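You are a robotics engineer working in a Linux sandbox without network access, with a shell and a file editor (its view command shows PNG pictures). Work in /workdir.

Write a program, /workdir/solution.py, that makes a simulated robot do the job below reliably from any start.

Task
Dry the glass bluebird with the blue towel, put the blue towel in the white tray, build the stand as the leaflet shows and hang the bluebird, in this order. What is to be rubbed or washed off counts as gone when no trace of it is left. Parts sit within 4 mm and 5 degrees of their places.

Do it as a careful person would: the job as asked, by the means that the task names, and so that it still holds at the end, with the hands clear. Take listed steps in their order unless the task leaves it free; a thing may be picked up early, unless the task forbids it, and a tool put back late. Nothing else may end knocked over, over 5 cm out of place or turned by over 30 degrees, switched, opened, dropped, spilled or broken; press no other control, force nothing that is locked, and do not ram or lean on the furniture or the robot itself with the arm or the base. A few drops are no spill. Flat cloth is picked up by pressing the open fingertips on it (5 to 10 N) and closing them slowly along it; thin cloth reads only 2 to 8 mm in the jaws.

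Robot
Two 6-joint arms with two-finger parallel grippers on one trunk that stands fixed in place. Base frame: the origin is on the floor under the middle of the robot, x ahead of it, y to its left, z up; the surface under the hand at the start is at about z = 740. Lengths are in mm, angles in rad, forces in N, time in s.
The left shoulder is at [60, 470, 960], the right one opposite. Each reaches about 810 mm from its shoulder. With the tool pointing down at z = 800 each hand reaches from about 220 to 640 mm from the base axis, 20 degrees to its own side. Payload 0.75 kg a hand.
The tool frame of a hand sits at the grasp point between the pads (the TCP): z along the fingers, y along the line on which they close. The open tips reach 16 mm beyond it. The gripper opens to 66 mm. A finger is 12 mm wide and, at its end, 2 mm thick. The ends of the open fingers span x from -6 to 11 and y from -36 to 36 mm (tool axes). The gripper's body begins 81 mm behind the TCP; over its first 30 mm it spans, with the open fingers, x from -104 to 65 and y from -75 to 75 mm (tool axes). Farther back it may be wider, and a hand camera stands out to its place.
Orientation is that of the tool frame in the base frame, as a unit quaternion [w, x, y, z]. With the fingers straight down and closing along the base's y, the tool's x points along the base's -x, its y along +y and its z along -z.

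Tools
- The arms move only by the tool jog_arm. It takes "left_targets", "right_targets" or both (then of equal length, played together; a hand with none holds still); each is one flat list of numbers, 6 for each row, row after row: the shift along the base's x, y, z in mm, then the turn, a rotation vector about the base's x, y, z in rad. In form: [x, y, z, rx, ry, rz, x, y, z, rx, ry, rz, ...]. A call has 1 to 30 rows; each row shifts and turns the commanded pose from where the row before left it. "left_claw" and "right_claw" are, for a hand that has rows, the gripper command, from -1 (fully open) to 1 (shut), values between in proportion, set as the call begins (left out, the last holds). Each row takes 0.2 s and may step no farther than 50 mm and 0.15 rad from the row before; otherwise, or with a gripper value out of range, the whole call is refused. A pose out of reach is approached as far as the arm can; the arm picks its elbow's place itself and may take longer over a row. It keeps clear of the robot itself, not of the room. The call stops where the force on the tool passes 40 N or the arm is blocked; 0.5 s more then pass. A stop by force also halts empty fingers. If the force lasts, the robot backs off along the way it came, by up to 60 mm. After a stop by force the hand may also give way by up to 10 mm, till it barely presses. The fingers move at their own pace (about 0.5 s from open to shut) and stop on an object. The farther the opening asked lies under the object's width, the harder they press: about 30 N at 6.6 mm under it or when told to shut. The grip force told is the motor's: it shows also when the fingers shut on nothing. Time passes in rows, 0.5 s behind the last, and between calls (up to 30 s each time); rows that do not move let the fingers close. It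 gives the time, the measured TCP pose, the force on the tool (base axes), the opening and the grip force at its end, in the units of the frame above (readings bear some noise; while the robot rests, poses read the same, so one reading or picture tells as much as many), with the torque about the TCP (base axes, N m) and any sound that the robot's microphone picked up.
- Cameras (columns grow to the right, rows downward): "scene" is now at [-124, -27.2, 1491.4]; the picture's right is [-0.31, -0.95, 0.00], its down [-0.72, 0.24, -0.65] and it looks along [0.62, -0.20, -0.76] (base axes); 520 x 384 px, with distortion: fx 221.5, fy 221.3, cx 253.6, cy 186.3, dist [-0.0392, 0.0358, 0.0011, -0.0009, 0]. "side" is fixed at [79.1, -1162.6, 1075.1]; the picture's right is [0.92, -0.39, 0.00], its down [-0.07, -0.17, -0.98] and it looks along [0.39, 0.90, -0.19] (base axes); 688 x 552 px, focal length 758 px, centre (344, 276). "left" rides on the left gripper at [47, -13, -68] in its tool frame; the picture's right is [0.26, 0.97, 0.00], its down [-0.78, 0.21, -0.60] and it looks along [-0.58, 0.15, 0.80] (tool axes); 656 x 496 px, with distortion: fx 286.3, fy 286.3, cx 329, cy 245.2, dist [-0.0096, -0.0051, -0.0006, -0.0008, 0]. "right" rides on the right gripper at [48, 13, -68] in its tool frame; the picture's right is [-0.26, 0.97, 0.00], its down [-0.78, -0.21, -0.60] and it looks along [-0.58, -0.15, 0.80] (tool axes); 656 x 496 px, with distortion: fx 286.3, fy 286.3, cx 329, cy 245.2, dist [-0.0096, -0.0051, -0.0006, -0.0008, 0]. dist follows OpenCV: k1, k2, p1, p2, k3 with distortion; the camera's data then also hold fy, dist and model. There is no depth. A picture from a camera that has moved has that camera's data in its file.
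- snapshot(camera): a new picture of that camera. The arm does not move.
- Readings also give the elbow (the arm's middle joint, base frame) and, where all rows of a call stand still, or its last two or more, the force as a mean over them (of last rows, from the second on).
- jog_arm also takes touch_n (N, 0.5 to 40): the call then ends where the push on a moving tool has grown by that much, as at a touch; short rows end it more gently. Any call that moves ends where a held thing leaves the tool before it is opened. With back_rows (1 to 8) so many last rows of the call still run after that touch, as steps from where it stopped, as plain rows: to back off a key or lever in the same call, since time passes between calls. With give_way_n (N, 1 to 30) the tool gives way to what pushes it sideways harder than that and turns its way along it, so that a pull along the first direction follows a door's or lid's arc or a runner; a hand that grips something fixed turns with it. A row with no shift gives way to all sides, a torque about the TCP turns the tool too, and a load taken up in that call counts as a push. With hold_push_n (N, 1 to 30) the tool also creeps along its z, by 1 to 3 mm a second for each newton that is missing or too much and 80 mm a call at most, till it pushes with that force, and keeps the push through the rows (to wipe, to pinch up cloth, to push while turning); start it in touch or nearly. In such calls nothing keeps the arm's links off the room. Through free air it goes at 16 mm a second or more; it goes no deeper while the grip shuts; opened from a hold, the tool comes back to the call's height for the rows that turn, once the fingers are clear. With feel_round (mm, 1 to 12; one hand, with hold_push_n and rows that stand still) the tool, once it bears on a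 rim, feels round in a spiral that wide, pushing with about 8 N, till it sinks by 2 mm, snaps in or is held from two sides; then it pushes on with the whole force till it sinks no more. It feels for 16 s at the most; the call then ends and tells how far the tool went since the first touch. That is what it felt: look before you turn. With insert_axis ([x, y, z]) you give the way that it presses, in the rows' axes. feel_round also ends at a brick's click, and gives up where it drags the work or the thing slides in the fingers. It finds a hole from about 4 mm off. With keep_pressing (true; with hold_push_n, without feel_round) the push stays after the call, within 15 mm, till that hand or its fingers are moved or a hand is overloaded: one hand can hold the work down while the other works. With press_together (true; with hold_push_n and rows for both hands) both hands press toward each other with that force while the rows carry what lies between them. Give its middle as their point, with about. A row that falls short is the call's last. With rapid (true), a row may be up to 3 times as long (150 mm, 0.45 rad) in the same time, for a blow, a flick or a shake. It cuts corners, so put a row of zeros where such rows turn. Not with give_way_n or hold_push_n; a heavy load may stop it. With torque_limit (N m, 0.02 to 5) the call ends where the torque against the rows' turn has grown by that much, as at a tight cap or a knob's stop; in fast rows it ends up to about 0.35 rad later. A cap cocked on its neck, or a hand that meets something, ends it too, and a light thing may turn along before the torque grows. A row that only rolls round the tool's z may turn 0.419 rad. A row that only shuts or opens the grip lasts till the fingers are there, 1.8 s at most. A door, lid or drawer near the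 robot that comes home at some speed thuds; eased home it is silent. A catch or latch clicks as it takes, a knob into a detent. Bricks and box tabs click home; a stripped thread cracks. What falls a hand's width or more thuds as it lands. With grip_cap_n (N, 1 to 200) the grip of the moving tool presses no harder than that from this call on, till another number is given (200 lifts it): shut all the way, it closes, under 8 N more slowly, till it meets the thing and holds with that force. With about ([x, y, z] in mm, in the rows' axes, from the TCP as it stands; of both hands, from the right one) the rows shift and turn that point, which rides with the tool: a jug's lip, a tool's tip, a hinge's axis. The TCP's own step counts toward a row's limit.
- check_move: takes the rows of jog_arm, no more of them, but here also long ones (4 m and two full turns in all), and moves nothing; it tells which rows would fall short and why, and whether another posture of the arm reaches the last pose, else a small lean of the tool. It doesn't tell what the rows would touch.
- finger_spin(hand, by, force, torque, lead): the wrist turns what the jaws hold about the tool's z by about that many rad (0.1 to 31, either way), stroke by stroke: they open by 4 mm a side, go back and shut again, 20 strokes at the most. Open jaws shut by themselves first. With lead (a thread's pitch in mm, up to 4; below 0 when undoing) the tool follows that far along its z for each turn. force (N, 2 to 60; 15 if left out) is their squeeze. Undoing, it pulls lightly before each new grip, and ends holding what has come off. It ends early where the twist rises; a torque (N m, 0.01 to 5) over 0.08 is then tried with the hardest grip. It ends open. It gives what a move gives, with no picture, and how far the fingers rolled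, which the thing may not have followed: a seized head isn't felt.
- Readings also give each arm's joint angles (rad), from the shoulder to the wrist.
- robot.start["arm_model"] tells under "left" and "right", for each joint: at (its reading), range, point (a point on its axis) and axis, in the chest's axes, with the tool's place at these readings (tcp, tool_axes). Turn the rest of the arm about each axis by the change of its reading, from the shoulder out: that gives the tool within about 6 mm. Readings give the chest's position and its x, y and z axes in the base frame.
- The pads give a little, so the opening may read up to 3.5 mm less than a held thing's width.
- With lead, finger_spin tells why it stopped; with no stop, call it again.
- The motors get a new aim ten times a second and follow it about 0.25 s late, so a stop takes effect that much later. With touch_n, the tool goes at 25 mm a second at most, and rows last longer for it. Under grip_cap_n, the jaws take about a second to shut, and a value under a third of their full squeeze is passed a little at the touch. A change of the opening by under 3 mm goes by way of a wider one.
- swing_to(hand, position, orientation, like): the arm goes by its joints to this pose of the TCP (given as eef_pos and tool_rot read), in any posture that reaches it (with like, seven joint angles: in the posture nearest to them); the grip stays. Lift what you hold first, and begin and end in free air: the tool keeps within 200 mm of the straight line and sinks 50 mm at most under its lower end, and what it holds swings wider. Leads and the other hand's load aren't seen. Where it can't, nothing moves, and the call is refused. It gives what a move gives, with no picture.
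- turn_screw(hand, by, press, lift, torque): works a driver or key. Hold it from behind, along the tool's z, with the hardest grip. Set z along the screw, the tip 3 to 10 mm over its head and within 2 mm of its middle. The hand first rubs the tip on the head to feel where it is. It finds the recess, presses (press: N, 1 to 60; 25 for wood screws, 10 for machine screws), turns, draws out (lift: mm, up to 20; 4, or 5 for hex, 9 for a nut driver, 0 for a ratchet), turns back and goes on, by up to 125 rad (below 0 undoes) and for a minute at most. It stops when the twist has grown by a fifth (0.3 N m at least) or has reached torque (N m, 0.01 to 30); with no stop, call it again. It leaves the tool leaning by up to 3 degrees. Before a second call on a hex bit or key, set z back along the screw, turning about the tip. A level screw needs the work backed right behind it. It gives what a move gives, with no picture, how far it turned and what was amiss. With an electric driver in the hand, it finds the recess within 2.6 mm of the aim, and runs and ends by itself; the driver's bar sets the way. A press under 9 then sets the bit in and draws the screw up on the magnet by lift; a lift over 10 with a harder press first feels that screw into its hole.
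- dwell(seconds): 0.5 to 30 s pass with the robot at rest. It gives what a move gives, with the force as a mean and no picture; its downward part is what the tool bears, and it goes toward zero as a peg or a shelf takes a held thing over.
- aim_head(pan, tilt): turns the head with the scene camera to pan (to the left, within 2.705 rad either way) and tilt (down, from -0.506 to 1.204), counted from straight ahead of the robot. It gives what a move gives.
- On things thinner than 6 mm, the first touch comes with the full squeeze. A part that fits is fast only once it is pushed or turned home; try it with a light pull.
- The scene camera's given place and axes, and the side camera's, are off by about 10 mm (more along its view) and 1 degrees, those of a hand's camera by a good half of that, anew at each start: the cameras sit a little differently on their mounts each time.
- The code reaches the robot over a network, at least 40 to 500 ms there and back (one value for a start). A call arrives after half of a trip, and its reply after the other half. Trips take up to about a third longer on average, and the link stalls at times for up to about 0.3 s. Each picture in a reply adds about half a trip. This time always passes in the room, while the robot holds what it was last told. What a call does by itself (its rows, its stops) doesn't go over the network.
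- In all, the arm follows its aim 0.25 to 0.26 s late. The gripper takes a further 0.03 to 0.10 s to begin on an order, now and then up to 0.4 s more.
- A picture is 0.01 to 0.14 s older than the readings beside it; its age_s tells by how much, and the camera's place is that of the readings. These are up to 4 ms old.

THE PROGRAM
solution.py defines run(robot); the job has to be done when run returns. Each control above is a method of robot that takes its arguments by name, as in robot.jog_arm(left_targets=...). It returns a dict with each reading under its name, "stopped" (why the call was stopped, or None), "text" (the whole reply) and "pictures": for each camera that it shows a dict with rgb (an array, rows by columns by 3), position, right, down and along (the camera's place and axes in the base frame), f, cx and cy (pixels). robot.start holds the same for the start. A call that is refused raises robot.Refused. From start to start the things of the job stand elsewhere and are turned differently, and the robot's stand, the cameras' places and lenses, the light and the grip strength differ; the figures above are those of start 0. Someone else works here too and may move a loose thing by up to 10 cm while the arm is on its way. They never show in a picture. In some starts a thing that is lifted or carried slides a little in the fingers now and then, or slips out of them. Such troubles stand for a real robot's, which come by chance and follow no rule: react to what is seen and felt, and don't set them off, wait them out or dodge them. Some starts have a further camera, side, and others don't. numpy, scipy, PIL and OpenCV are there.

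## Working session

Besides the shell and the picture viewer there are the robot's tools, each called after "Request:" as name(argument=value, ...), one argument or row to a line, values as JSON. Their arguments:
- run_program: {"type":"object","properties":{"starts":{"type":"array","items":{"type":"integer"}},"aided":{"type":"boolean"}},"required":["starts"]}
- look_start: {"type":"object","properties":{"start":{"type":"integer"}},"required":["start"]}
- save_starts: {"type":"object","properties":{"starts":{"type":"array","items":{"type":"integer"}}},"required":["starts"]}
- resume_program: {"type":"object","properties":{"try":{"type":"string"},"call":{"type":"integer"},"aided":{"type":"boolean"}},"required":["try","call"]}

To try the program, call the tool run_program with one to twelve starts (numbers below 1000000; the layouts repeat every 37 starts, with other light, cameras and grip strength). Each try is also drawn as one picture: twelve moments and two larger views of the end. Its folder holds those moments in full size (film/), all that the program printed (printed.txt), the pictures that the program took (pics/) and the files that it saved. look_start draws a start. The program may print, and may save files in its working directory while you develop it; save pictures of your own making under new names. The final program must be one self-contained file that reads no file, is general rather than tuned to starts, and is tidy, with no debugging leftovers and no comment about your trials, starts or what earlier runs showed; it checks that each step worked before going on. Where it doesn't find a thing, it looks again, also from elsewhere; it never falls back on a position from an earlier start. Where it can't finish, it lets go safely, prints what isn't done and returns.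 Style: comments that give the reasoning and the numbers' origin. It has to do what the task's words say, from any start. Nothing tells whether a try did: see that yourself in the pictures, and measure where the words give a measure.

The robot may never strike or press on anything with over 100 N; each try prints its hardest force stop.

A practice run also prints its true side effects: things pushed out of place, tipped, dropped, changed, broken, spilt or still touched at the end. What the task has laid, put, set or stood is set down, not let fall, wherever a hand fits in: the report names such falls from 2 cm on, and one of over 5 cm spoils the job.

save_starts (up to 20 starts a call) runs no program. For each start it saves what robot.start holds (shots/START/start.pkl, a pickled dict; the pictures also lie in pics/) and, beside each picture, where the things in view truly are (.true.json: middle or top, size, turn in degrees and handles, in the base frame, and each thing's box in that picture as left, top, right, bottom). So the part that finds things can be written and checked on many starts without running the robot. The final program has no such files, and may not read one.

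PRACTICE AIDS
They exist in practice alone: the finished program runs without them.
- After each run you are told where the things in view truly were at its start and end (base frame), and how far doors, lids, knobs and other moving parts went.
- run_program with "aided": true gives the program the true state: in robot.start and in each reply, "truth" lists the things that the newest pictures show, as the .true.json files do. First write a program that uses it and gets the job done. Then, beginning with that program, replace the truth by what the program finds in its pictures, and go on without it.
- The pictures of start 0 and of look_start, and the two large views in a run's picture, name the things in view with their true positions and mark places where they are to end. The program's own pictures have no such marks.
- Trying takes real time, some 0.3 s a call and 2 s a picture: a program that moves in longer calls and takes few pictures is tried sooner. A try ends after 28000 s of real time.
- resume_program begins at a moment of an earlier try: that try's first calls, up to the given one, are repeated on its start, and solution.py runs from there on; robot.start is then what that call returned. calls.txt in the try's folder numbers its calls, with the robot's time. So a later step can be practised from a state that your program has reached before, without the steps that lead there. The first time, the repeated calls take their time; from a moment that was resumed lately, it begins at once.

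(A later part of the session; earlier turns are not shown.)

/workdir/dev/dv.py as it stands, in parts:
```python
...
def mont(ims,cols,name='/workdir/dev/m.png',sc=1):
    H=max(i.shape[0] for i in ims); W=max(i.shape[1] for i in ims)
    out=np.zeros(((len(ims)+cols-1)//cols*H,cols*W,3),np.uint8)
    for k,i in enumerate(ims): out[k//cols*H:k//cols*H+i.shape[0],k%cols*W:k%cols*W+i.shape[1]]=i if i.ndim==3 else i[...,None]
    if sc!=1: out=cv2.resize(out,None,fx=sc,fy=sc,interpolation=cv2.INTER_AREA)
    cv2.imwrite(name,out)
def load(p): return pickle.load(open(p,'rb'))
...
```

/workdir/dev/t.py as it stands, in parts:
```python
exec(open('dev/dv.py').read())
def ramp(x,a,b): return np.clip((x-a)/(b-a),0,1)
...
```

View /workdir/start0/pics/000_scene.png

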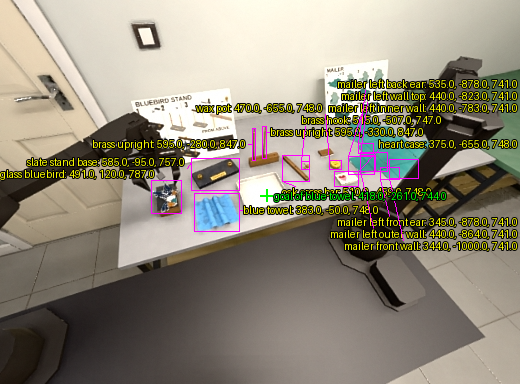

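```bash
cd /workdir; ls runs; python3 - <<'E'
exec(open('dev/dv.py').read())
L=load('runs/009_start5/log.pkl')
print([(k,l['name']) for k,l in enumerate(L)])
idx=[4,6,12,16,22,26,30,34,38,40,42,44]
ims=[cv2.putText(np.clip(L[k]['rgb'][...,::-1]*1.2,0,255).astype(np.uint8),'%d %s'%(k,L[k]['name']),(5,20),0,.7,(0,0,255),2) for k in idx if k<len(L)]
mont(ims,4,sc=.65)
E
python3 - <<'E'
import json
d=json.load(open('/workdir/shots/1/pics/000_scene.true.json')) if __import__('os').path.exists('/workdir/shots/1/pics/000_scene.true.json') else None
print(d if d is None else json.dumps(d)[:2500])
E
ls shots/1 shots/1/pics
```

```text
002_start1
004_start1
005_start1
006_start1
007_start12
007_start33
008_start3
009_start0
009_start12
009_start4
009_start5
010_start12
010_start5
[(0, 'fing'), (1, 'fing'), (2, 'cal'), (3, 'cal'), (4, 'cal'), (5, 'cal'), (6, 'cal'), (7, 'fing'), (8, 'fing'), (9, 'cal'), (10, 'cal'), (11, 'cal'), (12, 'cal'), (13, 'cal'), (14, 'bird'), (15, 'bird'), (16, 'bird'), (17, 'bird'), (18, 'bird'), (19, 'bird'), (20, 'birdclose'), (21, 'birdclose'), (22, 'birdclose'), (23, 'birdclose'), (24, 'base'), (25, 'hook'), (26, 'hook'), (27, 'hook'), (28, 'hook'), (29, 'hook'), (30, 'hook'), (31, 'hook'), (32, 'hook'), (33, 'bar'), (34, 'bar'), (35, 'bar'), (36, 'rods'), (37, 'rods'), (38, 'rods'), (39, 'rods'), (40, 'rods'), (41, 'rods'), (42, 'tray'), (43, 'tray'), (44, 'base')]
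{"time_s": 0.0, "things": [{"name": "blue towel", "centre": [383.0, 50.0, 748.0], "corners": [[316.0, 131.0, 746.0], [316.0, -32.0, 750.0], [455.0, -21.0, 748.0], [455.0, 121.0, 755.0]], "top_z": 761.0, "own_corners": [[316.0, 131.0, 746.0], [316.0, -32.0, 750.0], [455.0, -21.0, 748.0], [455.0, 121.0, 755.0]], "lies_open": 0.83, "box": [211, 231, 255, 265]}, {"name": "glass bluebird", "centre": [491.0, 220.0, 787.0], "size": [110.0, 164.0, 5.0], "yaw": -90.0, "tilt": 0, "foot_top_z": [785.0, 790.0], "box": [179, 208, 204, 239]}, {"name": "dish", "top": [380.0, -245.0, 744.0], "size": [184.0, 159.0], "yaw": -89.0}, {"name": "slate stand base", "centre": [584.0, 0.0, 757.0], "size": [200.0, 90.0, 34.0], "yaw": 102.0, "tilt": 0, "foot_top_z": [740.0, 774.0], "box": [221, 197, 267, 222]}, {"name": "brass upright", "centre": [595.0, -180.0, 847.0], "size": [10.0, 10.0, 206.0], "yaw": -90.0, "tilt": 0, "foot_top_z": [744.0, 950.0], "box": [281, 171, 286, 202]}, {"name": "brass upright", "centre": [595.0, -230.0, 847.0], "size": [10.0, 10.0, 206.0], "yaw": -90.0, "tilt": 0, "foot_top_z": [744.0, 950.0], "box": [291, 170, 298, 201]}, {"name": "oak cross bar", "centre": [534.0, -292.0, 748.0], "size": [180.0, 16.0, 16.0], "yaw": 103.0, "tilt": 0, "foot_top_z": [740.0, 756.0], "box": [289, 206, 326, 221]}, {"name": "brass hook", "centre": [424.0, -74.0, 746.0], "size": [14.0, 50.0, 34.0], "yaw": 78.0, "tilt": 32, "foot_top_z": [718.0, 773.0]}, {"name": "mailer left front ear", "centre": [344.0, -779.0, 741.0], "handles": [[348.0, -758.0, 741.0]], "moves": "turns", "axis": [1.0, 0.0, 0.0], "pivot": [342.0, -805.0, 741.0], "now": -0.0, "shut_open": [90.0, 0.0], "box": [425, 235, 450, 250]}, {"name": "mailer left inner wall", "centre": [440.0, -683.0, 741.0], "handles": [[440.0, -654.0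, 741.0]], "moves": "turns", "axis": [1.0, 0.0, 0.0], "pivot": [440.0, -720.0, 741.0], "now": 0.0, "shut_open": [90.0, 0.0], "box": [386, 214, 416, 236]}, {"name": "mailer left wall top", "centre": [440.0, -723.0, 741.0], "moves": "turns", "axis": [1.0, 0.0, 0.0], "pivot": [440.0, -727.0, 741.0], "now": 0.0, "shut_open": [90.0, 0.0], "box": [402, 214, 418, 235]}, {"name": "mailer left outer wall", "centre": [440.0, -764.0, 741.0], "moves": "turns", "axis": [1.0, 0.0, 0.0], "pivot": [440.0, -802.0, 741.0], "now": -0.0, "shut_open": [90.0, 0.0], "box": [402, 213, 436, 236]}, {"name": "heart case", "centre": [375.0, -555.0, 748.0], "size": [90.0, 56.0, 16.0], "yaw": -90.0, "tilt": 0, "foot_t
shots/1:
pics
start.pkl

shots/1/pics:
000_left.json
000_left.png
000_left.true.json
000_right.json
000_right.png
000_right.true.json
000_scene.json
000_scene.png
000_scene.true.json
000_side.json
000_side.png
000_side.true.json
```

View /workdir/dev/m.png

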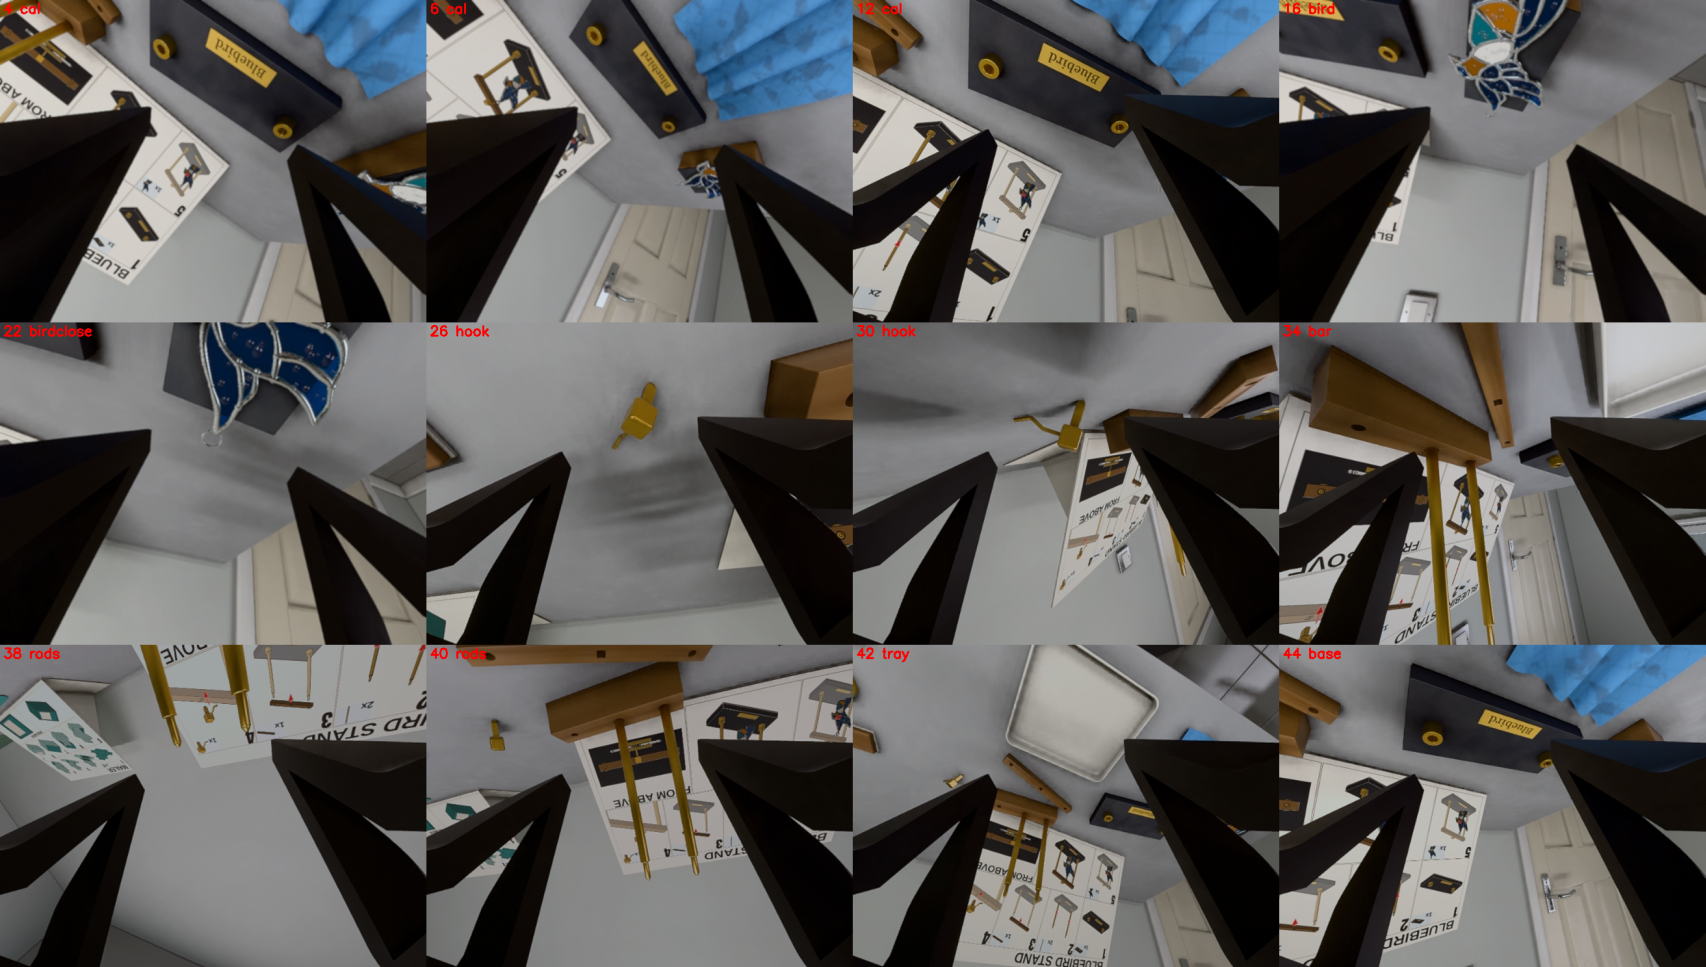

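```bash
cd /workdir; python3 - <<'E'
import json,glob,numpy as np,collections
rows=collections.defaultdict(list)
for s in range(37):
    th={}
    for f in glob.glob('shots/%d/pics/*.true.json'%s):
        for t in json.load(open(f))['things']: th.setdefault(t['name'],t)
    by=th['glass bluebird']['centre'][1]
    for n,t in th.items():
        c=t.get('centre',t.get('top'))
        if c: rows[n].append((s,c[0],c[1]-by,c[2],t.get('yaw',0),t.get('size')))
for n,r in rows.items():
    a=np.array([x[1:5] for x in r]); print(n,len(r),a.min(0),a.max(0),r[0][5])
print([(r[0],r[1],r[2],r[4]) for r in rows['bluebird stand leaflet']])
E
```

```text
blue towel 37 [ 333. -170.  748.    0.] [ 383. -170.  748.    0.] None
glass bluebird 37 [441.   0. 787. -90.] [491.   0. 787. -90.] [110.0, 164.0, 5.0]
dish 37 [ 338. -530.  744. -107.] [ 418. -381.  744.  177.] [184.0, 159.0]
slate stand base 37 [ 471. -257.  757. -131.] [ 597. -147.  757.  115.] [200.0, 90.0, 34.0]
brass upright 37 [ 545. -400.  847.  -90.] [ 595. -400.  847.  -90.] [10.0, 10.0, 206.0]
oak cross bar 37 [ 372. -631.  748. -163.] [ 731. -210.  748.  176.] [180.0, 16.0, 16.0]
brass hook 35 [ 389. -627.  746. -156.] [ 667. -275.  763.  165.] [14.0, 50.0, 34.0]
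heart case 29 [ 325. -775.  748.  -90.] [ 375. -775.  748.  -90.] [90.0, 56.0, 16.0]
mailer left front ear 31 [ 294. -999.  741.    0.] [ 345. -998.  741.    0.] None
mailer left inner wall 31 [ 390. -903.  741.    0.] [ 440. -903.  741.    0.] None
mailer left wall top 31 [ 390. -943.  741.    0.] [ 440. -943.  741.    0.] None
mailer left outer wall 31 [ 390. -984.  741.    0.] [ 440. -984.  741.    0.] None
wax pot 27 [ 420. -775.  748.  -90.] [ 470. -775.  748.  -90.] [50.0, 50.0, 17.0]
mailer front wall 23 [  293. -1120.   741.     0.] [  344. -1120.   741.     0.] None
mailer left back ear 30 [ 485. -999.  741.    0.] [ 535. -998.  741.    0.] None
mailer 10 [  390. -1120.   741.   -90.] [  440. -1120.   741.   -90.] [196.0, 118.0, 3.0]
white tray 6 [ 338. -463.  752.  -93.] [ 393. -417.  752.  -82.] [190.0, 165.0, 24.0]
bluebird stand leaflet 4 [ 707. -275.  873. -100.] [ 808. -172.  873.  -78.] [420.0, 193.0, 265.0]
mailer back wall 3 [  536. -1120.   741.     0.] [  536. -1120.   741.     0.] None
buffer 6 [ 510. -775.  748.  -90.] [ 560. -775.  748.  -90.] [70.0, 40.0, 16.0]
[(4, 747.0, -261.0, -86.0), (17, 707.0, -172.0, -94.0), (33, 756.0, -272.0, -78.0), (34, 808.0, -275.0, -100.0)]
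```

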